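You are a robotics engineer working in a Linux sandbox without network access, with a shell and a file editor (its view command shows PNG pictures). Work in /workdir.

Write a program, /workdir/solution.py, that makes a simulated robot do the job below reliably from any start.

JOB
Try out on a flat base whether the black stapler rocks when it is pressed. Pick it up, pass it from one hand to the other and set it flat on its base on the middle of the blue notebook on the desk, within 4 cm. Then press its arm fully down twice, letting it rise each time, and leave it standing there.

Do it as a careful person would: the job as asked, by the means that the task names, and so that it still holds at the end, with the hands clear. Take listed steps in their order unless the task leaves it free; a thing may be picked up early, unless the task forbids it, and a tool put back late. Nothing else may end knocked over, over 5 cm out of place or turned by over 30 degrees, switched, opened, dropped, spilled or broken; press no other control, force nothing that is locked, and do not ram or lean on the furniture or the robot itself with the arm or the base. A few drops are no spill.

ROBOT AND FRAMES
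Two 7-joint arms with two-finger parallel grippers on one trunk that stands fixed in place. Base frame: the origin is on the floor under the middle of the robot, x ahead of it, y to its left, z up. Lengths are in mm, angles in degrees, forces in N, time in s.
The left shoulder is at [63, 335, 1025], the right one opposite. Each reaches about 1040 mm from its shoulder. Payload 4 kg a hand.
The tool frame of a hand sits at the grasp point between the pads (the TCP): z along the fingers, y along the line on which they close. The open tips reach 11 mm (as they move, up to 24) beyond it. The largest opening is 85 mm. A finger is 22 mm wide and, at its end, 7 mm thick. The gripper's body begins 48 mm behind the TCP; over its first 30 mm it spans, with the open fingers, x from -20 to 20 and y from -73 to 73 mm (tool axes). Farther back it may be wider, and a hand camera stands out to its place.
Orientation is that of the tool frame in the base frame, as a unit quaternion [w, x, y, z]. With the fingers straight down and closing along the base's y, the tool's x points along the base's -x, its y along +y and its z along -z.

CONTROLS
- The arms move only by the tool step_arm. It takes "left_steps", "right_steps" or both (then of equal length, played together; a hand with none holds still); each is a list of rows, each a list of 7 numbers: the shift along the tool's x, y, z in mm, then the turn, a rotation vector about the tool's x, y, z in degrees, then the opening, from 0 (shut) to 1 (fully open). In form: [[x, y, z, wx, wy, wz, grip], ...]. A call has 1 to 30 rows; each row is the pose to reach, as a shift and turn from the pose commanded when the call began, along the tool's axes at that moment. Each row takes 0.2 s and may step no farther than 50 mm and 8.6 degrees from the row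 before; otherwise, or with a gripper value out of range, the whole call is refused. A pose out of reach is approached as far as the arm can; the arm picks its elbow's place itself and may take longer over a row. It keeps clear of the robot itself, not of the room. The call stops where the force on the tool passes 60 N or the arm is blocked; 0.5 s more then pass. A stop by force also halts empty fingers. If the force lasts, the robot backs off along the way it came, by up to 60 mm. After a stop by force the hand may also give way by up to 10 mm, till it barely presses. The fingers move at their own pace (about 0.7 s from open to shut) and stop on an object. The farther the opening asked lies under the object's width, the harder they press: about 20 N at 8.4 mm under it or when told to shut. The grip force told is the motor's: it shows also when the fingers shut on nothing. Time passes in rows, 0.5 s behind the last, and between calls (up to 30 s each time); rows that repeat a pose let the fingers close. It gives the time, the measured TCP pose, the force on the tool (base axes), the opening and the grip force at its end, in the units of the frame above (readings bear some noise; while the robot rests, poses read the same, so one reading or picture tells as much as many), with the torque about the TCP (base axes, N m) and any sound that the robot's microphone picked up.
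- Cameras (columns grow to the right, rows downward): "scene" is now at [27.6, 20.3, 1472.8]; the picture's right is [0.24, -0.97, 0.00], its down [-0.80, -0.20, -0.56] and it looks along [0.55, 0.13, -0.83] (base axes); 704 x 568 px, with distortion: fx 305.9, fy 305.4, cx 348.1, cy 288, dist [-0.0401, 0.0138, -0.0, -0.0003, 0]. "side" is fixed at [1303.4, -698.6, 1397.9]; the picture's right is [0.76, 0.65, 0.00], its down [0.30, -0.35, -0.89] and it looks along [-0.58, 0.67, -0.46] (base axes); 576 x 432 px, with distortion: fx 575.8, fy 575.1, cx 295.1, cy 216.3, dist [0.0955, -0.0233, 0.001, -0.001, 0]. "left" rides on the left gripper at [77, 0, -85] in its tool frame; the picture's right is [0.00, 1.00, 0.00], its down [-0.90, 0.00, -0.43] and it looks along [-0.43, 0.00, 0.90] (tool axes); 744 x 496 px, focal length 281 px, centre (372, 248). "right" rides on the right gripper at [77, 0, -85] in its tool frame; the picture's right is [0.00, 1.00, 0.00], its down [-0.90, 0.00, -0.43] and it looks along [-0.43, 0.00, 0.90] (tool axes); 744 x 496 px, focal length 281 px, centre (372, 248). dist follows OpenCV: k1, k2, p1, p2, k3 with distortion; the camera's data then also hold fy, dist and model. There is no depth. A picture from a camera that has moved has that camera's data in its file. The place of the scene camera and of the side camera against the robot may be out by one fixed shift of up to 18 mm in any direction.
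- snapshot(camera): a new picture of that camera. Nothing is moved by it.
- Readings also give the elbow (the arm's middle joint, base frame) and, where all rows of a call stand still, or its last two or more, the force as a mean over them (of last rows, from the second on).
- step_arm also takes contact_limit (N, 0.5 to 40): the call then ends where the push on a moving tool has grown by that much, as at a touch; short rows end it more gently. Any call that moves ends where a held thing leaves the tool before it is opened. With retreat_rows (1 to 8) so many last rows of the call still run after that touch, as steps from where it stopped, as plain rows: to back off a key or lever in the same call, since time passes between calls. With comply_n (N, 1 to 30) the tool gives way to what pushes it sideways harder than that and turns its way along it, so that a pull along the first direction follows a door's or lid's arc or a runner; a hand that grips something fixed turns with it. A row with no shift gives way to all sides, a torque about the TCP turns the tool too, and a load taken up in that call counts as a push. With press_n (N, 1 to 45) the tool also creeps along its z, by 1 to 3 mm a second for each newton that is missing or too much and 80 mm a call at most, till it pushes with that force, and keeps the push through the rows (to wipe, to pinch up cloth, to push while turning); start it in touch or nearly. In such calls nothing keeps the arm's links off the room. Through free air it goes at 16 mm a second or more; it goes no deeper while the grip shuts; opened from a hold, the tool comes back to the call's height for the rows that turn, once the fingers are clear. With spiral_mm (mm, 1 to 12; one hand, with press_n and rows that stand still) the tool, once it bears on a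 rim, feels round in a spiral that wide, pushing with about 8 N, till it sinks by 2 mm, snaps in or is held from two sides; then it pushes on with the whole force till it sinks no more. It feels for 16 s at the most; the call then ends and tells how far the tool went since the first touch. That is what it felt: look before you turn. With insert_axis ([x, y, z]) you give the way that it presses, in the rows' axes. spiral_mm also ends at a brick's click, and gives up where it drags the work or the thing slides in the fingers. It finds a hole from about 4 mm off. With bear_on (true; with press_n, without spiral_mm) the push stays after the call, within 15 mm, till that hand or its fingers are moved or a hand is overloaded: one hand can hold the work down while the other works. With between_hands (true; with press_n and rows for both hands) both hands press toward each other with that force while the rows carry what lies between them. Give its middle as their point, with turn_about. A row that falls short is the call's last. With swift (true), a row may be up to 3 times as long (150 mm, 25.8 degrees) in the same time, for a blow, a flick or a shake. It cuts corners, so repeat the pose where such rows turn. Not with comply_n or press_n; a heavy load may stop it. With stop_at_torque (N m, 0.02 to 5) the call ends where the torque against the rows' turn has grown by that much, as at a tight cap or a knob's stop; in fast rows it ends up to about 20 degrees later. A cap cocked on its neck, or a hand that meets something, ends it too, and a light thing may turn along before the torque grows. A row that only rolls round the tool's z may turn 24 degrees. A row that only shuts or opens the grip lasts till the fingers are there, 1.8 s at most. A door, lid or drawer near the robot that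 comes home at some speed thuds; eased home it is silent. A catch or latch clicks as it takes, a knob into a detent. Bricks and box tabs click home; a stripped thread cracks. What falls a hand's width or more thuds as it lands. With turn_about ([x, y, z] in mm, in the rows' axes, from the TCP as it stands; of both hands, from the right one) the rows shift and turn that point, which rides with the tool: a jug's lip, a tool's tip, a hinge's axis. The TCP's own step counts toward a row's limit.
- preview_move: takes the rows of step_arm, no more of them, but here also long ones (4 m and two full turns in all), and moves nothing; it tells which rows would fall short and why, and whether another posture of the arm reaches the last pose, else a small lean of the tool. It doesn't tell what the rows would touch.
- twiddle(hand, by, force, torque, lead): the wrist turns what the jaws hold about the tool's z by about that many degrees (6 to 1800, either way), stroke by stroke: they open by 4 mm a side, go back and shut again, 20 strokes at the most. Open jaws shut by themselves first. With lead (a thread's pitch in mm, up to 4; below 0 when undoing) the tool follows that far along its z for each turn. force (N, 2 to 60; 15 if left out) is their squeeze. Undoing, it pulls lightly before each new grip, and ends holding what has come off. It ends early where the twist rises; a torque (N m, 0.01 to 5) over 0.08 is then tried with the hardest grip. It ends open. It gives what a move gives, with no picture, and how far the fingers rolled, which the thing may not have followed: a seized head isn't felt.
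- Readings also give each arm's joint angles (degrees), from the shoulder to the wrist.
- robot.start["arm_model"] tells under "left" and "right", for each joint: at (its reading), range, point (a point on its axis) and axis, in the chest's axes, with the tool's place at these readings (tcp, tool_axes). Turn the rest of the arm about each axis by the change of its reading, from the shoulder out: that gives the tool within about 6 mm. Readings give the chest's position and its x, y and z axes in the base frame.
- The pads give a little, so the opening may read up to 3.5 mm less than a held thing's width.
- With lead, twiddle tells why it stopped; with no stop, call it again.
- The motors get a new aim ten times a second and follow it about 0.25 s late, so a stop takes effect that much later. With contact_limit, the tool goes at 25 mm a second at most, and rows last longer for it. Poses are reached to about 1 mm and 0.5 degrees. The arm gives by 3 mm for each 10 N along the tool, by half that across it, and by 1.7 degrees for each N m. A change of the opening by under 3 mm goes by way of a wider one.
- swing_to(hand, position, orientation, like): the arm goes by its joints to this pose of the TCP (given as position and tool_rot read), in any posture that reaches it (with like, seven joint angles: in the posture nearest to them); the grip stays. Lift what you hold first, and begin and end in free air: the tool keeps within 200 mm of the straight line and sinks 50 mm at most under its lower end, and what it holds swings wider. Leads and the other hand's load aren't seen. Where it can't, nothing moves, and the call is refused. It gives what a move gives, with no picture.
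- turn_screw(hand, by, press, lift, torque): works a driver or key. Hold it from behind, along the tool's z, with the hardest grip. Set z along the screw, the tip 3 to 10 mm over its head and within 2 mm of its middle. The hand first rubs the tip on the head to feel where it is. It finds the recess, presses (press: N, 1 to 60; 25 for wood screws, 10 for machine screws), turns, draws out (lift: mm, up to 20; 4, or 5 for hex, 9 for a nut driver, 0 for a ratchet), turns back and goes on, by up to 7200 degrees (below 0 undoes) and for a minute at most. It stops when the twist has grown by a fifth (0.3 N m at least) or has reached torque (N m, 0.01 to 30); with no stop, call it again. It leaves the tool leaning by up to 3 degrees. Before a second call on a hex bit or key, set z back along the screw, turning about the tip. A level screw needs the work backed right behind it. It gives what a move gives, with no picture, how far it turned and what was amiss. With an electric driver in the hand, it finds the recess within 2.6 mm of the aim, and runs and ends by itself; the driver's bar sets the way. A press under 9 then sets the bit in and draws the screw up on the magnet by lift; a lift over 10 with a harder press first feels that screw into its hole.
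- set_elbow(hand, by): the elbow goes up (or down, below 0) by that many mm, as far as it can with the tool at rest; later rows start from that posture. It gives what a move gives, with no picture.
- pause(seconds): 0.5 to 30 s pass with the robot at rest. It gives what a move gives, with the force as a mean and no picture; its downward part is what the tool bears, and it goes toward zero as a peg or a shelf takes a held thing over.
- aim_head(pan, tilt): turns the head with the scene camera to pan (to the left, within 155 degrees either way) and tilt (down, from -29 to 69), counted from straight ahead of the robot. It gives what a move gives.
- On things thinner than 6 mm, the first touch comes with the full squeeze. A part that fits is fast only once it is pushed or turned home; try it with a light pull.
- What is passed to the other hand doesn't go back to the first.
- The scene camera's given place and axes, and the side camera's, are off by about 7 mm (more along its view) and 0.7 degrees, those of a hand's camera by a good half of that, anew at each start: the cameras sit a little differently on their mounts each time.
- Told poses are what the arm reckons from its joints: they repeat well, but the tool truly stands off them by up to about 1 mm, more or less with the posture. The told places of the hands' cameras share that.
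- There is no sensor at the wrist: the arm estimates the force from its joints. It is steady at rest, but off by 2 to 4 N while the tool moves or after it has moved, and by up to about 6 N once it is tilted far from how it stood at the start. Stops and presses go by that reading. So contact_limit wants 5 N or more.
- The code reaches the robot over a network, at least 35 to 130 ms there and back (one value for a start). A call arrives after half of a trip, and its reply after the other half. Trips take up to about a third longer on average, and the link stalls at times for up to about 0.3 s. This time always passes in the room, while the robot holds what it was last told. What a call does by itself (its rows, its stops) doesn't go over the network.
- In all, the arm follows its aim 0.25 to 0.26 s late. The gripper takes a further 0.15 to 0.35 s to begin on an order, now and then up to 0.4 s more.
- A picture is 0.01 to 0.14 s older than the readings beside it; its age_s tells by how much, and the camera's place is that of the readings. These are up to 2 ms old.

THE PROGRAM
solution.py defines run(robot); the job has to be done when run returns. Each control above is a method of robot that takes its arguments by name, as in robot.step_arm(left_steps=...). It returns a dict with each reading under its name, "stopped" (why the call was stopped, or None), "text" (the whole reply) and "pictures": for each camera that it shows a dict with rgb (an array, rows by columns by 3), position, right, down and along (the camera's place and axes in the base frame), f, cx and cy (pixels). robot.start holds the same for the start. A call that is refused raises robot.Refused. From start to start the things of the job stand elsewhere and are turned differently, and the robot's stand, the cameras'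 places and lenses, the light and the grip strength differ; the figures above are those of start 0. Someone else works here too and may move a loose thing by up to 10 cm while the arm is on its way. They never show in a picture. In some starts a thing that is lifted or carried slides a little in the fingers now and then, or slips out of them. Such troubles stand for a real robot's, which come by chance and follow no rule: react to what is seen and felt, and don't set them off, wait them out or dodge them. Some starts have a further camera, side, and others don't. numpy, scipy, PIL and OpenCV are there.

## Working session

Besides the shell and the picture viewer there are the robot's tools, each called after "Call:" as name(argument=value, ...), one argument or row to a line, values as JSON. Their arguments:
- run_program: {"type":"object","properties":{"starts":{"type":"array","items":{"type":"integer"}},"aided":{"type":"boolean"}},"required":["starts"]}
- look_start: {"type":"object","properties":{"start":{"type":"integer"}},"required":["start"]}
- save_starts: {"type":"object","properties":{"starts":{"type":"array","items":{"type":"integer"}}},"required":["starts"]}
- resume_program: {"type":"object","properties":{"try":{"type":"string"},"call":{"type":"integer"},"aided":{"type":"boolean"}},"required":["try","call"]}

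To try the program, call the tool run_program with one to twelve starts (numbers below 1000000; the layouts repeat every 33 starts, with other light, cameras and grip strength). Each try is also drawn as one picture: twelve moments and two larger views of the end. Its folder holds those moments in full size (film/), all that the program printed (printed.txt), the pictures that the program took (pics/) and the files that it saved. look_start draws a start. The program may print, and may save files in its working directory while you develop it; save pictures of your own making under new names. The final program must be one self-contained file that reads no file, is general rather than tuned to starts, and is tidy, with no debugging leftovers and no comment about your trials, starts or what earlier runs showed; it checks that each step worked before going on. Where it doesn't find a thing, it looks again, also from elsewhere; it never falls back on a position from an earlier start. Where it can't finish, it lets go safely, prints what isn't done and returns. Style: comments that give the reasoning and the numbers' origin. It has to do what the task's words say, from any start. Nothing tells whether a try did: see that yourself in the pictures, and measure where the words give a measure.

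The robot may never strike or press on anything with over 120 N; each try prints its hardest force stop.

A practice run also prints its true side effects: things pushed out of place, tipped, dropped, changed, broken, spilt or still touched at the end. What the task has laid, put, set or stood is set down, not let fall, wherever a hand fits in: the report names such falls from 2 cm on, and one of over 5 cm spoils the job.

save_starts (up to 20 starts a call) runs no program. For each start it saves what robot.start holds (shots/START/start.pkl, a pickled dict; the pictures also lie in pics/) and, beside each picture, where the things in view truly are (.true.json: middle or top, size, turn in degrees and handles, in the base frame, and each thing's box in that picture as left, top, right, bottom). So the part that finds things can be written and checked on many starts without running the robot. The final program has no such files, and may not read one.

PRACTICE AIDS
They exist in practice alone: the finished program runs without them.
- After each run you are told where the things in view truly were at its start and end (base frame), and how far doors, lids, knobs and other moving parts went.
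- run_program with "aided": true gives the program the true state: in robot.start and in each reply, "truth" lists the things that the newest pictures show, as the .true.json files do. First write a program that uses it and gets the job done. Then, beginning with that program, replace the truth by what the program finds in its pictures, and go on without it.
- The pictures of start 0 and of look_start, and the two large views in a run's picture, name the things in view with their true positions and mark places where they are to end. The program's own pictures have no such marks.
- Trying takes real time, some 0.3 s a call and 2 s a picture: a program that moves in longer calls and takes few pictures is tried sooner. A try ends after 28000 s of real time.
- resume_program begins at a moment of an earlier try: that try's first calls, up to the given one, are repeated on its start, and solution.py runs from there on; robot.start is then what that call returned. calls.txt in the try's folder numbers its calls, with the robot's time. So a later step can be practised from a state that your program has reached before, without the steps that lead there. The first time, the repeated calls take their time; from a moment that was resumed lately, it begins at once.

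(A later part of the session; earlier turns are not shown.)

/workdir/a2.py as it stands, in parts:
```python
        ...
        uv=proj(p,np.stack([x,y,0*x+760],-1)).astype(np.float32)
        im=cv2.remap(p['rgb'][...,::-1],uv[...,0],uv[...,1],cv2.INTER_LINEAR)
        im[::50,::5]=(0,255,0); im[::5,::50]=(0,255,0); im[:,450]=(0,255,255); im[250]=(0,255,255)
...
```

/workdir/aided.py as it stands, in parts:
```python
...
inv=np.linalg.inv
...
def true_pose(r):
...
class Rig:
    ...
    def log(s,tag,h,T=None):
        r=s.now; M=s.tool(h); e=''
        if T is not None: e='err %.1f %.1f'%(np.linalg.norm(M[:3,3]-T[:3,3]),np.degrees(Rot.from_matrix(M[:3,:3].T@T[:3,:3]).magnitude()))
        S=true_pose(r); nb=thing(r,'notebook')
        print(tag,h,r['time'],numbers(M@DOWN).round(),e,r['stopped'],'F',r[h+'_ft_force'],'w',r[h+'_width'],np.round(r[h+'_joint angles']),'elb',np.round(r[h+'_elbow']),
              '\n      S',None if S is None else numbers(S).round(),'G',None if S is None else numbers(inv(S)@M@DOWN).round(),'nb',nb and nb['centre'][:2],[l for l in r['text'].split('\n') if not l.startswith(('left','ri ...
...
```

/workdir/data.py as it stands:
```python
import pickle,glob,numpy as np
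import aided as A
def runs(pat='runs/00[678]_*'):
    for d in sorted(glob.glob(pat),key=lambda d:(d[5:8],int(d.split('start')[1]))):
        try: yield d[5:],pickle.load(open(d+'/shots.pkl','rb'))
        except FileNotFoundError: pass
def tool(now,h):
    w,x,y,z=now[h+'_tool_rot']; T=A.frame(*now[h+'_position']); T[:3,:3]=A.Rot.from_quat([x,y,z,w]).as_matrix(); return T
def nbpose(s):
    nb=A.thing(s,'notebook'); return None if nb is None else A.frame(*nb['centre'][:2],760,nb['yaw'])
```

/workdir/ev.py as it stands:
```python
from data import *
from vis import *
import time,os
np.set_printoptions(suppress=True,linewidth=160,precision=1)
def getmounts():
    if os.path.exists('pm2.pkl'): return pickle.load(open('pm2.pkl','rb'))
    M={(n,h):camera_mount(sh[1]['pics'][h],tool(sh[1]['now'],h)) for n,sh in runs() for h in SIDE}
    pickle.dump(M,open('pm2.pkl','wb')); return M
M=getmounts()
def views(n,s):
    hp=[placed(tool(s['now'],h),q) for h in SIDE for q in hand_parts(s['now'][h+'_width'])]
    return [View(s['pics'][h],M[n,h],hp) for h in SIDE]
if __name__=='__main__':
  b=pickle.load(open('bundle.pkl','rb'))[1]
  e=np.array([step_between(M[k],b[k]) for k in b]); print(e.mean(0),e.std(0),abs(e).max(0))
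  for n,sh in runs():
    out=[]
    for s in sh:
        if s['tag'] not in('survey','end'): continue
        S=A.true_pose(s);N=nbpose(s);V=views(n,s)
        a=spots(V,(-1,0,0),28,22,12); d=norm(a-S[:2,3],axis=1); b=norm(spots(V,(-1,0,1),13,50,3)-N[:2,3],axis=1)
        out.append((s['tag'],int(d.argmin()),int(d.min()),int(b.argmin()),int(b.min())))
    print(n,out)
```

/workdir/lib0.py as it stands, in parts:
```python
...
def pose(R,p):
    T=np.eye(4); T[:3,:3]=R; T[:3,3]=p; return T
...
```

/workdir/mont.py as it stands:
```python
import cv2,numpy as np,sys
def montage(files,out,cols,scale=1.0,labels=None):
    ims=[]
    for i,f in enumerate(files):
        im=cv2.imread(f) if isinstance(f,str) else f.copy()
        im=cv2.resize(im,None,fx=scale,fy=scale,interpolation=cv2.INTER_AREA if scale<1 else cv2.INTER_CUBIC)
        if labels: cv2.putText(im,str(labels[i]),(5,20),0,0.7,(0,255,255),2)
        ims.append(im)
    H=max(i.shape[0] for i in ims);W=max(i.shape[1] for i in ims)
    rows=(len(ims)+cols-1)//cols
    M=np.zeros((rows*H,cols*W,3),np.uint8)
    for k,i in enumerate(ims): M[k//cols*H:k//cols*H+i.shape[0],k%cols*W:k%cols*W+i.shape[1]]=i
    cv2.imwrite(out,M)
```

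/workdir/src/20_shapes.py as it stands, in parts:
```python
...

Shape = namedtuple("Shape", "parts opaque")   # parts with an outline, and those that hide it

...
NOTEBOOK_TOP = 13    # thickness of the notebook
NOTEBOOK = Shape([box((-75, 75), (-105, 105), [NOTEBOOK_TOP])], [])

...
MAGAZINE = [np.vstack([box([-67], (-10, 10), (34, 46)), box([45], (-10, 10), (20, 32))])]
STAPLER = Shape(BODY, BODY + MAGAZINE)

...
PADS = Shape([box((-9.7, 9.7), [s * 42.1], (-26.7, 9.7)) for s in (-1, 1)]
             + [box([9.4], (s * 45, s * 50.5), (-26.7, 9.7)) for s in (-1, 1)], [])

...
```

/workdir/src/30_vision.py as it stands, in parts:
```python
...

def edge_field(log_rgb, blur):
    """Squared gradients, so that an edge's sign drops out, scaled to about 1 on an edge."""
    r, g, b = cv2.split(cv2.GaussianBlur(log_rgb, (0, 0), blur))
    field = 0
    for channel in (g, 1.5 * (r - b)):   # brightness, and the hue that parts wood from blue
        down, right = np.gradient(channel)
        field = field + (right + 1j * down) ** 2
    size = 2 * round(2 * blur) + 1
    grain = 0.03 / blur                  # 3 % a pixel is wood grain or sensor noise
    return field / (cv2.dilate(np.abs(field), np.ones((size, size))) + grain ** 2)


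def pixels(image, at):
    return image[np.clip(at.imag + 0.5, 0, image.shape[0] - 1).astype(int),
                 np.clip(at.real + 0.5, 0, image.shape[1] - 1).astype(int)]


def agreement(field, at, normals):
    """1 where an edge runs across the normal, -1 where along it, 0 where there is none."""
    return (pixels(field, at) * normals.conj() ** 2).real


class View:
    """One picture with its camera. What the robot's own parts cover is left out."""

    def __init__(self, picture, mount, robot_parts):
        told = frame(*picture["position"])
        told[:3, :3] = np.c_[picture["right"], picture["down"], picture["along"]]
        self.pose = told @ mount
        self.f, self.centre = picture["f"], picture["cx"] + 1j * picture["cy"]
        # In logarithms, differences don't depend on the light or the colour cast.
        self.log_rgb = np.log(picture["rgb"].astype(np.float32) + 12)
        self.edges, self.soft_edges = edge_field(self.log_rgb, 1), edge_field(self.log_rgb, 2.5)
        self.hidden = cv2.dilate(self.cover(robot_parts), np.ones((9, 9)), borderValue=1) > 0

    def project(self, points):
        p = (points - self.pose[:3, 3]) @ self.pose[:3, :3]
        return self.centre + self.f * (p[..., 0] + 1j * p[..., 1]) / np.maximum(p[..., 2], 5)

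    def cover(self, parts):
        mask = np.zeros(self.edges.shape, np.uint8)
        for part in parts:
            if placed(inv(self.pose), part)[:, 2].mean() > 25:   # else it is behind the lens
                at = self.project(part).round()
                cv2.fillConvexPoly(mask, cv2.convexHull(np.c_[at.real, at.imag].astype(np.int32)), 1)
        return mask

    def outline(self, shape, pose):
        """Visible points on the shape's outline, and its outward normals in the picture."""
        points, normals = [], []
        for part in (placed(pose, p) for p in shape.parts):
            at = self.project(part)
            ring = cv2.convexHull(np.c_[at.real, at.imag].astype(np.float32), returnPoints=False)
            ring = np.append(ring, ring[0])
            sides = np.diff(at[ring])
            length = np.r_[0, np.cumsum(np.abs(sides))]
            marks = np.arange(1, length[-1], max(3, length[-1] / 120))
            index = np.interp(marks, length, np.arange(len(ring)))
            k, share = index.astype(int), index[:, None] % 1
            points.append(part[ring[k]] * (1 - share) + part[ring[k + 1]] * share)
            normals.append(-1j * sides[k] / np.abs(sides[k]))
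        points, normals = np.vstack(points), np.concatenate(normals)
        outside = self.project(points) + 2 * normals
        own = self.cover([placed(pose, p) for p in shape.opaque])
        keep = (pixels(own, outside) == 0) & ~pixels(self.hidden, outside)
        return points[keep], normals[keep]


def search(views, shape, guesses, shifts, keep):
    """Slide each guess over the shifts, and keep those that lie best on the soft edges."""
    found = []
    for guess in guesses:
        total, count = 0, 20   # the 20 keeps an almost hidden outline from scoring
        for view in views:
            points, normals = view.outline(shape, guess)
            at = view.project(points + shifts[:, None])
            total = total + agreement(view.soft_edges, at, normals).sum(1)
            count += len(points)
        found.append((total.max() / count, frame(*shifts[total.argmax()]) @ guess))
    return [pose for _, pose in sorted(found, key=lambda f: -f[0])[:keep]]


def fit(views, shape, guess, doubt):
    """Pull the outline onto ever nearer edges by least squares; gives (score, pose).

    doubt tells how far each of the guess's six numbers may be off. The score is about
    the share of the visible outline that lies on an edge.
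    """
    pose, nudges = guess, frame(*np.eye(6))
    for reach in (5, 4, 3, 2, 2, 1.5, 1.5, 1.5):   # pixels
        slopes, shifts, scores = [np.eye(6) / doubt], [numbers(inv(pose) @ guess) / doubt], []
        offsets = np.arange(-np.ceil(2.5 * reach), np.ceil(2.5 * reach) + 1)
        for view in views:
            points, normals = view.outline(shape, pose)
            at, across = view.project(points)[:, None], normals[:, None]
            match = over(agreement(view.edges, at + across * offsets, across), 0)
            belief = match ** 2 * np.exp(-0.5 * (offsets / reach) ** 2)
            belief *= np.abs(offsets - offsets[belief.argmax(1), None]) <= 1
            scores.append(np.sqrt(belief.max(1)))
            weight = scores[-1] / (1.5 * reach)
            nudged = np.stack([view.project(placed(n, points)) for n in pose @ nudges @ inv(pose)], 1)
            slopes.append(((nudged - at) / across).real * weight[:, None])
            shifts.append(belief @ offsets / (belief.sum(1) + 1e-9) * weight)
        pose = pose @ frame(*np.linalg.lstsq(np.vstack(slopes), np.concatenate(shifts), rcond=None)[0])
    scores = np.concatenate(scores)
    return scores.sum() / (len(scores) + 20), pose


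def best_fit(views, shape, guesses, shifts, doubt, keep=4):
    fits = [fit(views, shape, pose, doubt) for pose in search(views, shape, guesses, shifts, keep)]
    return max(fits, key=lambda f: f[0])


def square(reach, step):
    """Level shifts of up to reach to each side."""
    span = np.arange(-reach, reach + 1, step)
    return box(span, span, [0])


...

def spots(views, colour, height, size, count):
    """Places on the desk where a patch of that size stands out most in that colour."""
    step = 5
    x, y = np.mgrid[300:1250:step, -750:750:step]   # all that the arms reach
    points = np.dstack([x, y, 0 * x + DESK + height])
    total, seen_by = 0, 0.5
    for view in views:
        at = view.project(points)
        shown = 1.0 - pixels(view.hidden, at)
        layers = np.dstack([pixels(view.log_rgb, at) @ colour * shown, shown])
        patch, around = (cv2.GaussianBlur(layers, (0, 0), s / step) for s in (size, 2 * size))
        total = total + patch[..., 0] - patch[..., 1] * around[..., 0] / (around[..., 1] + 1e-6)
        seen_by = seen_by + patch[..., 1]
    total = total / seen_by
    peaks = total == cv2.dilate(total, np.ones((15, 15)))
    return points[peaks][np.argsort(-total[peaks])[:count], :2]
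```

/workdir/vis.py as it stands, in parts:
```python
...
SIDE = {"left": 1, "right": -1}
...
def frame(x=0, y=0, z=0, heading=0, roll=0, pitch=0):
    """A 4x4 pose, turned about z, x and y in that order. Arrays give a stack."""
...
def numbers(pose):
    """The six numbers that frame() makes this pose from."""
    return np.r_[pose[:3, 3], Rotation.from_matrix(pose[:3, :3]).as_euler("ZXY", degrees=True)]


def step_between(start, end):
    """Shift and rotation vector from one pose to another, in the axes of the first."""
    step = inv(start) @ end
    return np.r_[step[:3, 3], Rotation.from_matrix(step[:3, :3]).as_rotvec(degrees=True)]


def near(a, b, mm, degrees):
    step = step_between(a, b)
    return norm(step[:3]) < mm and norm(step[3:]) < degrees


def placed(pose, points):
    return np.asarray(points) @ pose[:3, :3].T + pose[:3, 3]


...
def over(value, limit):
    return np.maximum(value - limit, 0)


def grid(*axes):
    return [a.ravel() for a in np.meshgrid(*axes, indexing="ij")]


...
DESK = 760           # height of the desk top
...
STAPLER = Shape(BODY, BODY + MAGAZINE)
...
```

```bash
cd /workdir && python - <<'E'
s=open('src/30_vision.py').read()
a=s.index("def pixels("); b=s.index("class View")
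s=s[:a]+'''def pixels(image, at):
    """The image's values at these places, and 0 outside it."""
    where = np.ascontiguousarray(at, np.complex64).view(np.float32).reshape(len(at), -1, 2)
    return cv2.remap(image, where, None, cv2.INTER_NEAREST).reshape(at.shape + image.shape[2:])


def agreement(field, at, normals):
    """1 where an edge runs across the normal, -1 where along it, 0 where there is none."""
    edge, turn = pixels(field, at), (normals ** 2).astype(np.complex64)
    return edge[..., 0] * turn.real + edge[..., 1] * turn.imag


'''+s[b:]
s=s.replace("    return field / (cv2.dilate(np.abs(field), np.ones((size, size))) + grain ** 2)","    field /= cv2.dilate(np.abs(field), np.ones((size, size))) + grain ** 2\n    return np.dstack([field.real, field.imag])")
s=s.replace("""        self.edges, self.soft_edges = edge_field(self.log_rgb, 1), edge_field(self.log_rgb, 2.5)
        self.hidden = cv2.dilate(self.cover(robot_parts), np.ones((9, 9)), borderValue=1) > 0
""","""        self.shown = 1 - cv2.dilate(self.cover(robot_parts), np.ones((9, 9)))
        self.edges, self.soft_edges = (edge_field(self.log_rgb, blur) * self.shown[..., None]
                                       for blur in (1, 2.5))
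""").replace("np.zeros(self.edges.shape, np.uint8)","np.zeros(self.log_rgb.shape[:2], np.uint8)")
s=s.replace("""    def project(self, points):
        p = (points - self.pose[:3, 3]) @ self.pose[:3, :3]
        return self.centre + self.f * (p[..., 0] + 1j * p[..., 1]) / np.maximum(p[..., 2], 5)
""","""    def project(self, points, shifts=(0, 0, 0)):
        p, s = ((v @ self.pose[:3, :3]).astype(np.float32) for v in (points - self.pose[:3, 3], shifts))
        scale = self.f / np.maximum(p[..., 2] + s[..., 2], 5)
        return self.centre + ((p[..., 0] + 1j * p[..., 1]) + (s[..., 0] + 1j * s[..., 1])) * scale
""").replace('picture["f"], picture["cx"] + 1j * picture["cy"]','float(picture["f"]), complex(picture["cx"], picture["cy"])')
s=s.replace("""        outside = self.project(points) + 2 * normals
        own = self.cover([placed(pose, p) for p in shape.opaque])
        keep = (pixels(own, outside) == 0) & ~pixels(self.hidden, outside)
""","""        own = self.cover([placed(pose, p) for p in shape.opaque])
        keep = pixels(own, self.project(points) + 2 * normals) == 0
""").replace("Visible points on","Points on")
s=s.replace("""            points, normals = view.outline(shape, guess)
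            at = view.project(points + shifts[:, None])""","""            points, normals = (v[::3] for v in view.outline(shape, guess))
            at = view.project(points, shifts[:, None])""").replace("0, 20   # the 20 keeps an almost hidden outline from scoring","0, 0")
s=s.replace("""            match = over(agreement(view.edges, at + across * offsets, across), 0)
""","""            shown = pixels(view.shown, at)
            match = over(agreement(view.edges, at + across * offsets, across), 0) * shown
""").replace("""            scores.append(np.sqrt(belief.max(1)))
            weight = scores[-1] / (1.5 * reach)
""","""            score = np.sqrt(belief.max(1))
            scores.append(score[shown[:, 0] > 0])
            weight = score / (1.5 * reach)
""")
s=s[:s.index("\n\ndef spots(")]
open('src/30_vision.py','w').write(s)
E
cat src/[123]0_*.py > vis.py
cat > ev2.py <<'E'
from ev import *
for n,sh in runs():
    for s in sh:
        if s['tag'] not in('survey',): continue
        S=A.true_pose(s);N=nbpose(s);V=views(n,s); t=time.time()
        x,y,hd=grid([550,750,950],np.arange(-350,451,200),np.arange(0,360,10))
        G=search(V,STAPLER,frame(x,y,DESK,hd),square(100,5),16); t1=time.time()-t
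        F=[fit(V,STAPLER,g,(8,8,2,8,1,1)) for g in G]
        good=[near(f[1],S,6,5) for f in F]; flip=[near(f[1],S@frame(heading=180),25,15) for f in F]
        b=max(F,key=lambda f:f[0])
        print(n,'%.1f %.1f'%(t1,time.time()-t),'rank',good.index(True) if any(good) else None,'%.2f'%b[0],step_between(S,b[1]),'flip %.2f other %.2f'%(max([f[0] for f,k in zip(F,flip) if k]+[0]),max([f[0] for f in F if not near(f[1],S,60,999)]+[0])),flush=True)
E
time python ev2.py
```

```text
006_start0 0.8 0.9 rank 2 0.55 [ 4.4  0.1 -0.2 -0.3 -0.   0.3] flip 0.43 other 0.43
006_start30 0.8 0.9 rank 1 0.58 [ 2.6 -2.1  1.7  0.1 -0.  -0.3] flip 0.40 other 0.44
006_start32 0.8 0.9 rank 0 0.62 [-1.7 -0.  -0.9 -0.1 -0.2  0.2] flip 0.46 other 0.42
007_start1 0.8 1.0 rank 1 0.60 [ 3.3 -0.8  4.5  0.  -0.5 -0.1] flip 0.46 other 0.36
007_start2 0.9 1.0 rank 0 0.53 [-2.4  4.5 -0.4  0.6 -0.5 -0.3] flip 0.45 other 0.37
007_start3 0.8 1.0 rank 0 0.62 [-1.1 -0.7  3.7 -0.2 -0.1  0.1] flip 0.45 other 0.47
007_start4 0.8 1.0 rank 0 0.63 [-0.5 -0.5  2.6  0.1 -0.1 -0.3] flip 0.42 other 0.46
007_start4 0.9 1.0 rank 0 0.61 [ 0.3  1.4  1.4  0.  -0.1  0. ] flip 0.48 other 0.47
007_start5 0.9 1.0 rank 0 0.59 [-0.4 -1.7  3.9  0.   0.2 -0.1] flip 0.42 other 0.40
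007_start6 0.8 1.0 rank 0 0.52 [ 4.  -4.9 -1.1 -0.  -0.2 -0.2] flip 0.39 other 0.45
007_start6 0.8 1.0 rank 0 0.53 [ 2.6 -3.6 -0.3 -0.   0.1 -1.8] flip 0.40 other 0.43
007_start6 0.9 1.1 rank None 0.52 [ 3.5 -5.2 -0.6 -0.1  0.2 -1.5] flip 0.40 other 0.45
007_start6 1.0 1.2 rank 0 0.52 [ 2.8 -4.8 -0.5 -0.1 -0.1 -0.3] flip 0.40 other 0.41
007_start7 0.9 1.1 rank 0 0.61 [-0.6 -2.7 -2.4  0.4  0.  -0.2] flip 0.48 other 0.41
007_start8 0.9 1.1 rank 0 0.55 [ 1.1 -0.4  3.1 -0.2  0.  -0.1] flip 0.47 other 0.39
007_start9 1.0 1.1 rank 0 0.69 [ 1.9  1.1 -0.   0.2 -0.1  0.6] flip 0.57 other 0.43
007_start10 1.0 1.2 rank 0 0.65 [-0.2 -0.6  1.2 -0.5 -0.  -0. ] flip 0.51 other 0.41
007_start11 0.9 1.1 rank 0 0.56 [ 1.7  3.6  1.1 -0.1 -0.2 -0.3] flip 0.00 other 0.44
007_start12 1.0 1.2 rank 0 0.54 [ 1.  -1.7  1.  -0.5  0.  -2.2] flip 0.47 other 0.44
007_start12 1.0 1.2 rank 0 0.53 [ 0.4 -1.4 -1.1 -0.4  0.1 -0.4] flip 0.47 other 0.45
008_start13 1.0 1.2 rank None 0.59 [ 1.3 -3.5  5.5 -0.   0.1  0.3] flip 0.48 other 0.41
008_start14 1.0 1.2 rank 0 0.50 [-0.1  3.   1.2 -0.2 -0.3  0.6] flip 0.35 other 0.45
008_start15 1.0 1.2 rank 0 0.59 [-1.3 -0.8  3.6  0.4  0.1  0.3] flip 0.50 other 0.43
008_start16 1.0 1.2 rank 0 0.58 [-2.3  0.2  0.8  0.5  0.2  0.4] flip 0.48 other 0.52
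008_start16 1.0 1.2 rank 0 0.61 [-2.7  0.5  0.7  0.6  0.1  0. ] flip 0.48 other 0.54
008_start17 1.0 1.2 rank 0 0.58 [-0.5 -0.4  3.6  0.2 -0.1 -0.4] flip 0.47 other 0.38
008_start18 1.0 1.2 rank None 0.60 [-0.5 -5.  -4.7  0.4 -0.3  0.6] flip 0.00 other 0.44
008_start19 1.0 1.2 rank 6 0.53 [-3.5 -1.4 -3.1  0.3 -0.1 -0.8] flip 0.44 other 0.48
008_start20 1.0 1.2 rank 6 0.53 [ 305.6  121.5   -0.6   -0.3    0.3 -100.8] flip 0.00 other 0.53
008_start21 1.1 1.3 rank 0 0.65 [-0.3 -0.5 -0.2  0.3  0.1  0.3] flip 0.41 other 0.38
008_start22 1.0 1.2 rank 1 0.45 [-3.6  2.  -2.3  0.1 -0.  -0.1] flip 0.38 other 0.41
008_start23 1.0 1.2 rank None 0.67 [-4.   4.9  0.4 -0.1  0.2  0.3] flip 0.47 other 0.46
008_start24 0.9 1.1 rank 0 0.55 [ 0.3  0.1 -0.8 -0.1  0.1 -0.1] flip 0.41 other 0.51
real	0m38.274s
user	0m38.302s
sys	0m0.361s
```

```bash
cd /workdir && cp src/30_vision.py /tmp/30_unsigned.py && python - <<'E'
s=open('src/30_vision.py').read()
a=s.index("def edge_field("); b=s.index("def pixels(")
s=s[:a]+'''def edge_field(channel, blur):
    """Gradients, scaled to a length of about 1 on the crest of any clear edge."""
    down, right = np.gradient(cv2.GaussianBlur(channel, (0, 0), blur))
    size = 2 * round(2 * blur) + 1
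    crest = cv2.dilate(np.hypot(right, down), np.ones((size, size)))
    grain = GRAIN / blur   # weaker slopes than this are wood grain or sensor noise
    return np.dstack([right, down]) / np.hypot(crest, grain)[..., None]


'''+s[b:]
a=s.index("def agreement("); b=s.index("class View")
s=s[:a]+s[b:]
s=s.replace("""        self.log_rgb = np.log(picture["rgb"].astype(np.float32) + 12)
""","""        self.size = picture["rgb"].shape[:2]
        red, _, blue = cv2.split(np.log(picture["rgb"].astype(np.float32) + 12))
        channels = {"dark": np.maximum(red, blue), "blue": red - blue}
""").replace("self.log_rgb.shape[:2]","self.size").replace("""        self.edges, self.soft_edges = (edge_field(self.log_rgb, blur) * self.shown[..., None]
                                       for blur in (1, 2.5))
""","""        self.edges = {(name, blur): edge_field(channel, blur) * self.shown[..., None]
                      for name, channel in channels.items() for blur in (SHARP, SOFT)}

    def agreement(self, shape, blur, at, normals):
        edge = pixels(self.edges[shape.colour, blur], at)
        across = edge[..., 0] * np.float32(normals.real) + edge[..., 1] * np.float32(normals.imag)
        return across * (np.abs(across) if shape.signed else across)
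""")
s=s.replace("agreement(view.soft_edges, at","view.agreement(shape, SOFT, at").replace("def edge_field(","SHARP, SOFT, GRAIN = 1, 2.5, 0.05\n\n\ndef edge_field(")
a=s.index("    pose, nudges = guess"); b=s.index("def best_fit")
s=s[:a]+'''    pose, nudges = guess, frame(*np.eye(6))
    # Each picture may also slide by a pixel or so, for the error in its camera's aim.
    slides = np.zeros(len(views), complex)
    doubt = np.r_[doubt, [SLIDE] * 2 * len(views)]
    for reach in (5, 4, 3, 2, 2, 1.5, 1.5, 1.5):   # pixels
        slopes, scores = [np.diag(1 / doubt)], []
        gaps = [np.r_[numbers(inv(pose) @ guess), -slides.view(float)] / doubt]
        offsets = np.arange(-np.ceil(2.5 * reach), np.ceil(2.5 * reach) + 1)
        for view, slide, own in zip(views, slides, np.eye(len(views))):
            points, normals = view.outline(shape, pose)
            at, across = view.project(points)[:, None], normals[:, None]
            shown = pixels(view.shown, at)
            match = over(view.agreement(shape, SHARP, at + slide + across * offsets, across), 0)
            belief = shown * match ** 2 * np.exp(-0.5 * (offsets / reach) ** 2)
            belief *= np.abs(offsets - offsets[belief.argmax(1), None]) <= 1
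            score = np.sqrt(belief.max(1))
            scores.append(score[shown[:, 0] > 0])
            weight = score / (1.5 * reach)
            nudged = np.stack([view.project(placed(n, points)) for n in pose @ nudges @ inv(pose)], 1)
            slopes.append(np.c_[((nudged - at) / across).real, (across * own).view(float)] * weight[:, None])
            gaps.append(belief @ offsets / (belief.sum(1) + 1e-9) * weight)
        step = np.linalg.lstsq(np.vstack(slopes), np.concatenate(gaps), rcond=None)[0]
        pose, slides = pose @ frame(*step[:6]), slides + step[6:].view(complex)
    scores = np.concatenate(scores)
    return scores.sum() / (len(scores) + 20), pose


'''+s[b:]
s=s.replace("SHARP, SOFT, GRAIN = 1, 2.5, 0.05","SHARP, SOFT, GRAIN, SLIDE = 1, 2.5, 0.05, 1.5")
open('src/30_vision.py','w').write(s)
s=open('src/20_shapes.py').read()
s=s.replace('"parts opaque"','"parts opaque colour signed"').replace("[NOTEBOOK_TOP])], [])","[NOTEBOOK_TOP])], [], \"blue\", True)").replace("BODY + MAGAZINE)","BODY + MAGAZINE, \"dark\", True)").replace("for s in (-1, 1)], [])","for s in (-1, 1)], [], \"dark\", False)")
open('src/20_shapes.py','w').write(s)
E
cat src/[123]0_*.py > vis.py; rm pm2.pkl; python - <<'E'
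from ev import *
b=pickle.load(open('bundle.pkl','rb'))[1]
e=np.array([step_between(M[k],b[k]) for k in b]); print(e.mean(0),e.std(0),abs(e).max(0),np.sort(norm(e[:,:3],axis=1))[-8:])
E
sed -i 's/(8,8,2,8,1,1)/(8,8,.5,8,.3,.3)/' ev2.py; python ev2.py
```

```text
[-0.1  0.1  0.5 -0.   0.1  0.1] [0.5 0.5 0.8 0.2 0.2 0.3] [1.3 1.3 3.6 0.5 0.5 0.9] [1.6 1.6 1.7 1.7 1.7 1.9 2.6 4. ]
006_start0 0.8 1.0 rank 0 0.58 [ 4.6  0.2  0.  -0.  -0.   0.2] flip 0.44 other 0.40
006_start30 0.8 0.9 rank 0 0.55 [ 3.3 -4.3  0.1  0.   0.  -1.1] flip 0.41 other 0.36
006_start32 0.8 0.9 rank 0 0.62 [ 2.2 -0.3 -0.  -0.  -0.   0.2] flip 0.47 other 0.33
007_start1 0.8 0.9 rank 0 0.61 [ 3.4  2.7  0.1 -0.  -0.   0.2] flip 0.43 other 0.37
007_start2 0.8 0.9 rank 0 0.54 [-2.5  2.4  0.   0.   0.  -0.3] flip 0.43 other 0.34
007_start3 0.8 0.9 rank 0 0.62 [-0.6  1.7  0.1 -0.   0.   0.3] flip 0.47 other 0.38
007_start4 0.8 0.9 rank 0 0.63 [ 1.1 -1.1  0.1 -0.  -0.  -0.2] flip 0.43 other 0.34
007_start4 0.8 0.9 rank 0 0.60 [ 0.2  2.3  0.1 -0.  -0.  -0.2] flip 0.47 other 0.37
007_start5 0.8 0.9 rank 0 0.56 [-0.5 -2.1  0.2  0.   0.   0.8] flip 0.43 other 0.37
007_start6 0.8 0.9 rank 1 0.50 [ 2.1 -4.  -0.  -0.   0.  -1.2] flip 0.36 other 0.36
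007_start6 0.8 0.9 rank 0 0.50 [ 0.8 -4.4 -0.1 -0.   0.  -1.4] flip 0.37 other 0.36
007_start6 0.8 0.9 rank 8 0.51 [ 2.6 -5.3 -0.  -0.   0.  -2.1] flip 0.38 other 0.36
007_start6 0.8 0.9 rank 0 0.53 [ 1.1 -3.9 -0.  -0.   0.  -1. ] flip 0.39 other 0.36
007_start7 0.8 1.0 rank 0 0.62 [-0.5 -2.3 -0.1  0.  -0.  -0.1] flip 0.50 other 0.40
007_start8 0.8 1.0 rank 0 0.57 [-0.9  0.5  0.1 -0.  -0.   0.5] flip 0.48 other 0.38
007_start9 0.8 0.9 rank 0 0.65 [ 1.8  1.1  0.   0.  -0.   0.4] flip 0.55 other 0.31
007_start10 0.8 1.0 rank 0 0.58 [-0.1  0.9  0.  -0.   0.   0.5] flip 0.47 other 0.31
007_start11 0.8 1.0 rank 0 0.56 [ 2.9  4.3  0.   0.  -0.   0.1] flip 0.40 other 0.39
007_start12 0.9 1.1 rank 0 0.60 [ 2.4 -1.   0.1 -0.  -0.  -0.5] flip 0.48 other 0.38
007_start12 0.8 1.0 rank 0 0.58 [ 2.6 -0.5  0.  -0.  -0.   0.5] flip 0.47 other 0.38
008_start13 0.8 1.0 rank 1 0.58 [-1.4 -0.6  0.1 -0.1  0.1  1.5] flip 0.47 other 0.37
008_start14 0.9 1.1 rank 0 0.53 [ 0.6  2.9 -0.  -0.  -0.   0.7] flip 0.38 other 0.40
008_start15 0.9 1.1 rank 0 0.55 [-3.1  1.8  0.   0.  -0.  -0.6] flip 0.49 other 0.40
008_start16 0.9 1.0 rank 0 0.58 [-2.8 -0.1  0.   0.   0.   0.4] flip 0.47 other 0.33
008_start16 0.9 1.1 rank 0 0.57 [-2.9 -0.5  0.1  0.   0.   0.6] flip 0.47 other 0.34
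008_start17 0.9 1.0 rank 0 0.66 [-1.2 -0.2  0.   0.   0.   0.2] flip 0.49 other 0.33
008_start18 0.9 1.0 rank 13 0.50 [ 1.9 -2.  -0.1  0.  -0.   0.7] flip 0.00 other 0.39
008_start19 0.8 1.0 rank 9 0.41 [222.2  35.6  -0.    0.    0.   99.4] flip 0.00 other 0.41
008_start20 0.9 1.0 rank 4 0.50 [ 1.6 -4.8  0.   0.   0.   0.3] flip 0.00 other 0.47
008_start21 0.9 1.0 rank 0 0.67 [-0.2 -0.5  0.   0.   0.   0.5] flip 0.44 other 0.34
008_start22 0.9 1.0 rank 0 0.46 [-2.5 -0.9  0.1 -0.   0.  -0.2] flip 0.40 other 0.39
008_start23 0.8 1.0 rank None 0.67 [-4.6  5.4  0.  -0.   0.   0.6] flip 0.46 other 0.40
008_start24 0.9 1.0 rank 0 0.59 [ 0.2 -0.7  0.   0.   0.  -0.3] flip 0.40 other 0.36
```

```bash
cd /workdir && cat >> ev.py <<'E'
def crop(rgb,v,poses,size=440,shape=None,minspan=130):
    shape=shape or STAPLER
    at=v.project(placed(poses[0],np.vstack(shape.parts))).astype(complex); c=(at.real.max()+at.real.min())/2+1j*(at.imag.max()+at.imag.min())/2; k=.9*size/max(np.ptp(at.real),np.ptp(at.imag),minspan); h=size/2
    im=cv2.warpAffine((255*(rgb[...,::-1]/255)**.7).astype(np.uint8),np.array([[k,0,h-k*c.real],[0,k,h-k*c.imag]]),(size,size),flags=cv2.INTER_CUBIC)
    for T,col in zip(poses,((0,255,0),(0,0,255),(255,255,0))):
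        at=v.project(v.outline(shape,T)[0])
        for u in (at[pixels(v.shown,at)>0]-c)*k+h+h*1j: cv2.circle(im,(round(u.real),round(u.imag)),1,col,-1)
    return im
E
cat > v3.py <<'E'
from ev import *
from mont import *
ims=[];lab=[]
for n,sh in runs():
    if n[9:] not in('18','19','22','23','6','14'): continue
    s=sh[1]; S=A.true_pose(s)
    for h,v in zip(SIDE,views(n,s)): ims.append(crop(s['pics'][h]['rgb'],v,[S])); lab.append(n+h)
montage(ims,'viz/m.png',4,1,lab)
E
python v3.py
```

```text
(no output)
```

View /workdir/viz/m.png

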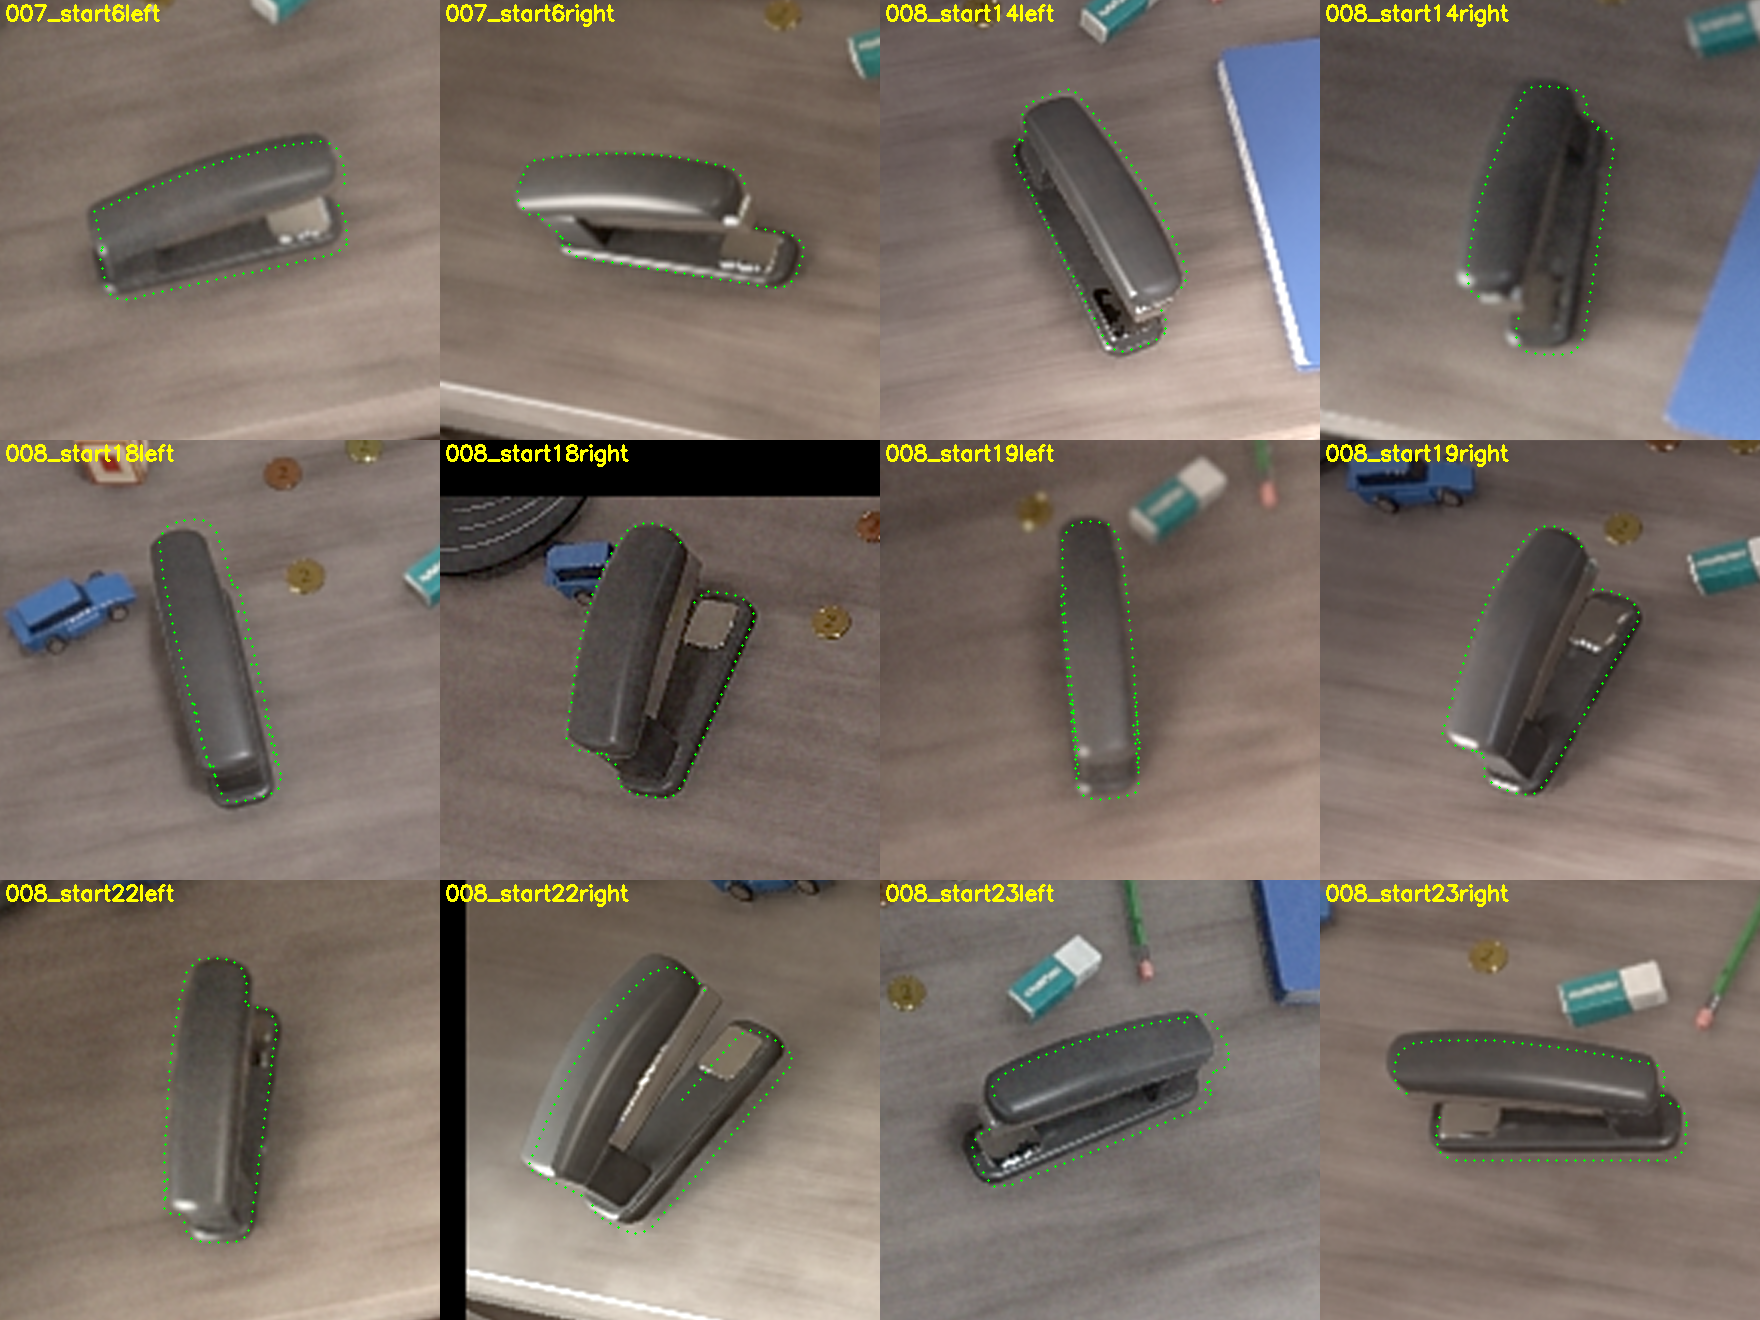

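```bash
cd /workdir && python - <<'E'
s=open('src/30_vision.py').read()
s=s.replace("""            match = over(view.agreement(shape, SHARP, at + slide + across * offsets, across), 0)
            belief = shown * match ** 2 *""","""            match = view.agreement(shape, SHARP, at + slide + across * offsets, across)
            belief = shown * over(match, 0) ** 2 *""").replace("""            score = np.sqrt(belief.max(1))
            scores.append(score[shown[:, 0] > 0])
            weight = score / (1.5 * reach)
""","""            scores.append(match[:, offsets == 0][shown > 0])
            weight = np.sqrt(belief.max(1)) / (1.5 * reach)
""").replace("np.maximum(red, blue)","np.maximum(red + HUE * (red - blue), blue)").replace("SLIDE = 1, 2.5, 0.05, 1.5","SLIDE, HUE = 1, 2.5, 0.05, 2, 0").replace("INTER_NEAREST","INTER_LINEAR")
open('src/30_vision.py','w').write(s)
E
cat src/[123]0_*.py > vis.py
cat > ev3.py <<'E'
from ev import *
import vis,sys
D=[(n,sh[1]) for n,sh in runs() if n!='008_start20']
def test(per=False,**kw):
  for k in kw: setattr(vis,k,kw[k])
  R=[]
  for n,s in D:
        S=A.true_pose(s);V=views(n,s)
        x,y,hd=grid([550,750,950],np.arange(-350,451,200),np.arange(0,360,10))
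        G=search(V,STAPLER,frame(x,y,DESK,hd),square(100,5),24) if not per else [g for gs in zip(*[search([v],STAPLER,frame(x,y,DESK,hd),square(100,5),12) for v in V]) for g in gs]
        F=[fit(V,STAPLER,g,(8,8,.5,8,.3,.3)) for g in G]
        good=[near(f[1],S,9,5) for f in F]; flip=[near(f[1],S@frame(heading=180),25,15) for f in F]; oth=[not near(f[1],S,60,999) for f in F]
        R.append([good.index(True) if any(good) else 99]+[max([f[0] for f,k in zip(F,K) if k]+[0]) for K in(good,flip,oth)])
  R=np.array(R); r=lambda a:np.round(a,2).tolist()
  print(per,kw,'rank',r(np.sort(R[:,0])[-4:]),'true',r(np.sort(R[:,1])[[0,1,13]]),'other',r(np.sort(R[:,3])[[13,-2,-1]]),'ratio',r(np.sort(R[:,1]/R[:,3])[[0,1,13]]),'flipratio',r(np.sort(R[:,1]/(R[:,2]+1e-3))[[0,1,13]]),flush=True)
for a in sys.argv[1:]: eval('test(%s)'%a)
E
export OMP_NUM_THREADS=1
python ev3.py "HUE=0" "HUE=1" "HUE=2" "HUE=1,GRAIN=.02" "HUE=2,GRAIN=.02" > /tmp/a.txt & python ev3.py "HUE=0,GRAIN=.02" "True,HUE=0,GRAIN=.02"  "True,HUE=1,GRAIN=.02" "True,HUE=1,GRAIN=.03,SHARP=1.3,SOFT=2" "HUE=1,GRAIN=.03,SHARP=1.3,SOFT=2" ; wait; cat /tmp/a.txt
```

```text
False {'HUE': 0, 'GRAIN': 0.02} rank [1.0, 3.0, 13.0, 18.0] true [0.27, 0.33, 0.5] other [0.32, 0.36, 0.37] ratio [0.78, 1.04, 1.59] flipratio [1.28, 1.28, 1.6]
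True {'HUE': 0, 'GRAIN': 0.02} rank [1.0, 1.0, 1.0, 2.0] true [0.27, 0.33, 0.5] other [0.32, 0.36, 0.38] ratio [0.71, 1.05, 1.5] flipratio [1.3, 1.32, 1.66]
True {'HUE': 1, 'GRAIN': 0.02} rank [1.0, 1.0, 1.0, 2.0] true [0.38, 0.4, 0.55] other [0.32, 0.35, 0.37] ratio [1.03, 1.22, 1.74] flipratio [1.17, 1.31, 1.66]
True {'HUE': 1, 'GRAIN': 0.03, 'SHARP': 1.3, 'SOFT': 2} rank [1.0, 1.0, 1.0, 2.0] true [0.37, 0.41, 0.55] other [0.32, 0.35, 0.36] ratio [1.04, 1.26, 1.77] flipratio [1.2, 1.32, 1.58]
False {'HUE': 1, 'GRAIN': 0.03, 'SHARP': 1.3, 'SOFT': 2} rank [0.0, 3.0, 4.0, 10.0] true [0.37, 0.41, 0.55] other [0.31, 0.35, 0.36] ratio [1.04, 1.31, 1.74] flipratio [1.2, 1.31, 1.57]
False {'HUE': 0} rank [0.0, 1.0, 9.0, 14.0] true [0.21, 0.28, 0.46] other [0.27, 0.31, 0.34] ratio [0.66, 1.1, 1.66] flipratio [1.13, 1.19, 1.64]
False {'HUE': 1} rank [0.0, 0.0, 1.0, 4.0] true [0.33, 0.36, 0.52] other [0.25, 0.32, 0.35] ratio [1.06, 1.45, 2.06] flipratio [1.19, 1.28, 1.67]
False {'HUE': 2} rank [0.0, 0.0, 0.0, 0.0] true [0.42, 0.43, 0.56] other [0.24, 0.3, 0.36] ratio [1.44, 1.55, 2.36] flipratio [1.21, 1.27, 1.65]
False {'HUE': 1, 'GRAIN': 0.02} rank [0.0, 0.0, 4.0, 10.0] true [0.39, 0.41, 0.55] other [0.32, 0.35, 0.36] ratio [1.11, 1.26, 1.72] flipratio [1.18, 1.32, 1.66]
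False {'HUE': 2, 'GRAIN': 0.02} rank [0.0, 0.0, 0.0, 0.0] true [0.47, 0.48, 0.59] other [0.29, 0.33, 0.36] ratio [1.46, 1.59, 2.05] flipratio [1.2, 1.27, 1.64]
```

```bash
cd /workdir && python - <<'E'
s=open('src/30_vision.py').read()
s=s.replace("""            length = np.r_[0, np.cumsum(np.abs(sides))]
""","""            length = np.r_[0, np.cumsum(np.abs(sides) + TURN * np.abs(np.angle(sides / np.roll(sides, 1))) * np.abs(sides).sum() / 6.28)]
""").replace("HUE = 1, 2.5, 0.05, 2, 0","HUE, TURN = 1, 2.5, 0.05, 2, 2, 0")
open('src/30_vision.py','w').write(s)
E
cat src/[123]0_*.py > vis.py
sed -i "s/D=\[(n,sh\[1\])/D=[(n,sh[int(os.environ.get('K',1))])/; s/frame(x,y,DESK,hd)/frame(x,y,S[2,3],hd)/g" ev3.py
export OMP_NUM_THREADS=1
python ev3.py "HUE=3" "HUE=5" "HUE=3,TURN=1" "HUE=3,TURN=0,SHARP=1.3" "HUE=3,GRAIN=.1" > /tmp/a.txt & K=-1 python ev3.py "HUE=0" "HUE=2"  "HUE=3" "HUE=3,TURN=1" "HUE=5,TURN=0" ; wait; cat /tmp/a.txt
python - <<'E'
from ev import *
from mont import *
ims=[];lab=[]
for n,sh in runs():
    if n[9:] not in('19','23','8','0'): continue
    for k,h in((1,'left'),(-1,'left'),(-5,'right')):
        r,_,b=cv2.split(np.log(sh[k]['pics'][h]['rgb'].astype(np.float32)+12)); c=cv2.GaussianBlur(np.maximum(r+3*(r-b),b),(0,0),1)
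        ims.append(cv2.cvtColor(np.clip((c-3.5)*90,0,255).astype(np.uint8),8));lab.append(n)
montage(ims,'viz/m.png',3,.7,lab)
E
```

```text
False {'HUE': 0} rank [0.0, 0.0, 1.0, 6.0] true [0.34, 0.36, 0.5] other [0.27, 0.32, 0.32] ratio [1.22, 1.31, 1.85] flipratio [0.96, 1.35, 1.66]
False {'HUE': 2} rank [0.0, 0.0, 2.0, 2.0] true [0.28, 0.34, 0.49] other [0.23, 0.33, 0.36] ratio [1.23, 1.25, 2.21] flipratio [1.04, 1.22, 1.71]
False {'HUE': 3} rank [1.0, 5.0, 7.0, 99.0] true [0.0, 0.31, 0.48] other [0.24, 0.33, 0.37] ratio [0.0, 1.07, 2.1] flipratio [0.0, 1.13, 1.71]
False {'HUE': 3, 'TURN': 1} rank [4.0, 5.0, 7.0, 99.0] true [0.0, 0.32, 0.51] other [0.21, 0.26, 0.28] ratio [0.0, 1.26, 2.5] flipratio [0.0, 1.31, 1.75]
False {'HUE': 5, 'TURN': 0} rank [99.0, 99.0, 99.0, 99.0] true [0.0, 0.0, 0.43] other [0.26, 0.33, 0.37] ratio [0.0, 0.0, 1.65] flipratio [0.0, 0.0, 1.65]
False {'HUE': 3} rank [0.0, 0.0, 0.0, 1.0] true [0.49, 0.5, 0.58] other [0.26, 0.29, 0.34] ratio [1.73, 1.76, 2.25] flipratio [1.22, 1.25, 1.62]
False {'HUE': 5} rank [0.0, 0.0, 0.0, 1.0] true [0.47, 0.48, 0.6] other [0.28, 0.31, 0.35] ratio [1.72, 1.73, 2.14] flipratio [1.22, 1.25, 1.64]
False {'HUE': 3, 'TURN': 1} rank [0.0, 0.0, 0.0, 1.0] true [0.49, 0.5, 0.6] other [0.23, 0.27, 0.28] ratio [1.73, 2.06, 2.58] flipratio [1.22, 1.22, 1.68]
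False {'HUE': 3, 'TURN': 0, 'SHARP': 1.3} rank [0.0, 0.0, 0.0, 1.0] true [0.51, 0.51, 0.6] other [0.27, 0.3, 0.36] ratio [1.7, 1.73, 2.17] flipratio [1.23, 1.25, 1.6]
False {'HUE': 3, 'GRAIN': 0.1} rank [0.0, 0.0, 0.0, 1.0] true [0.41, 0.44, 0.54] other [0.24, 0.29, 0.35] ratio [1.59, 1.67, 2.14] flipratio [1.21, 1.24, 1.59]
```

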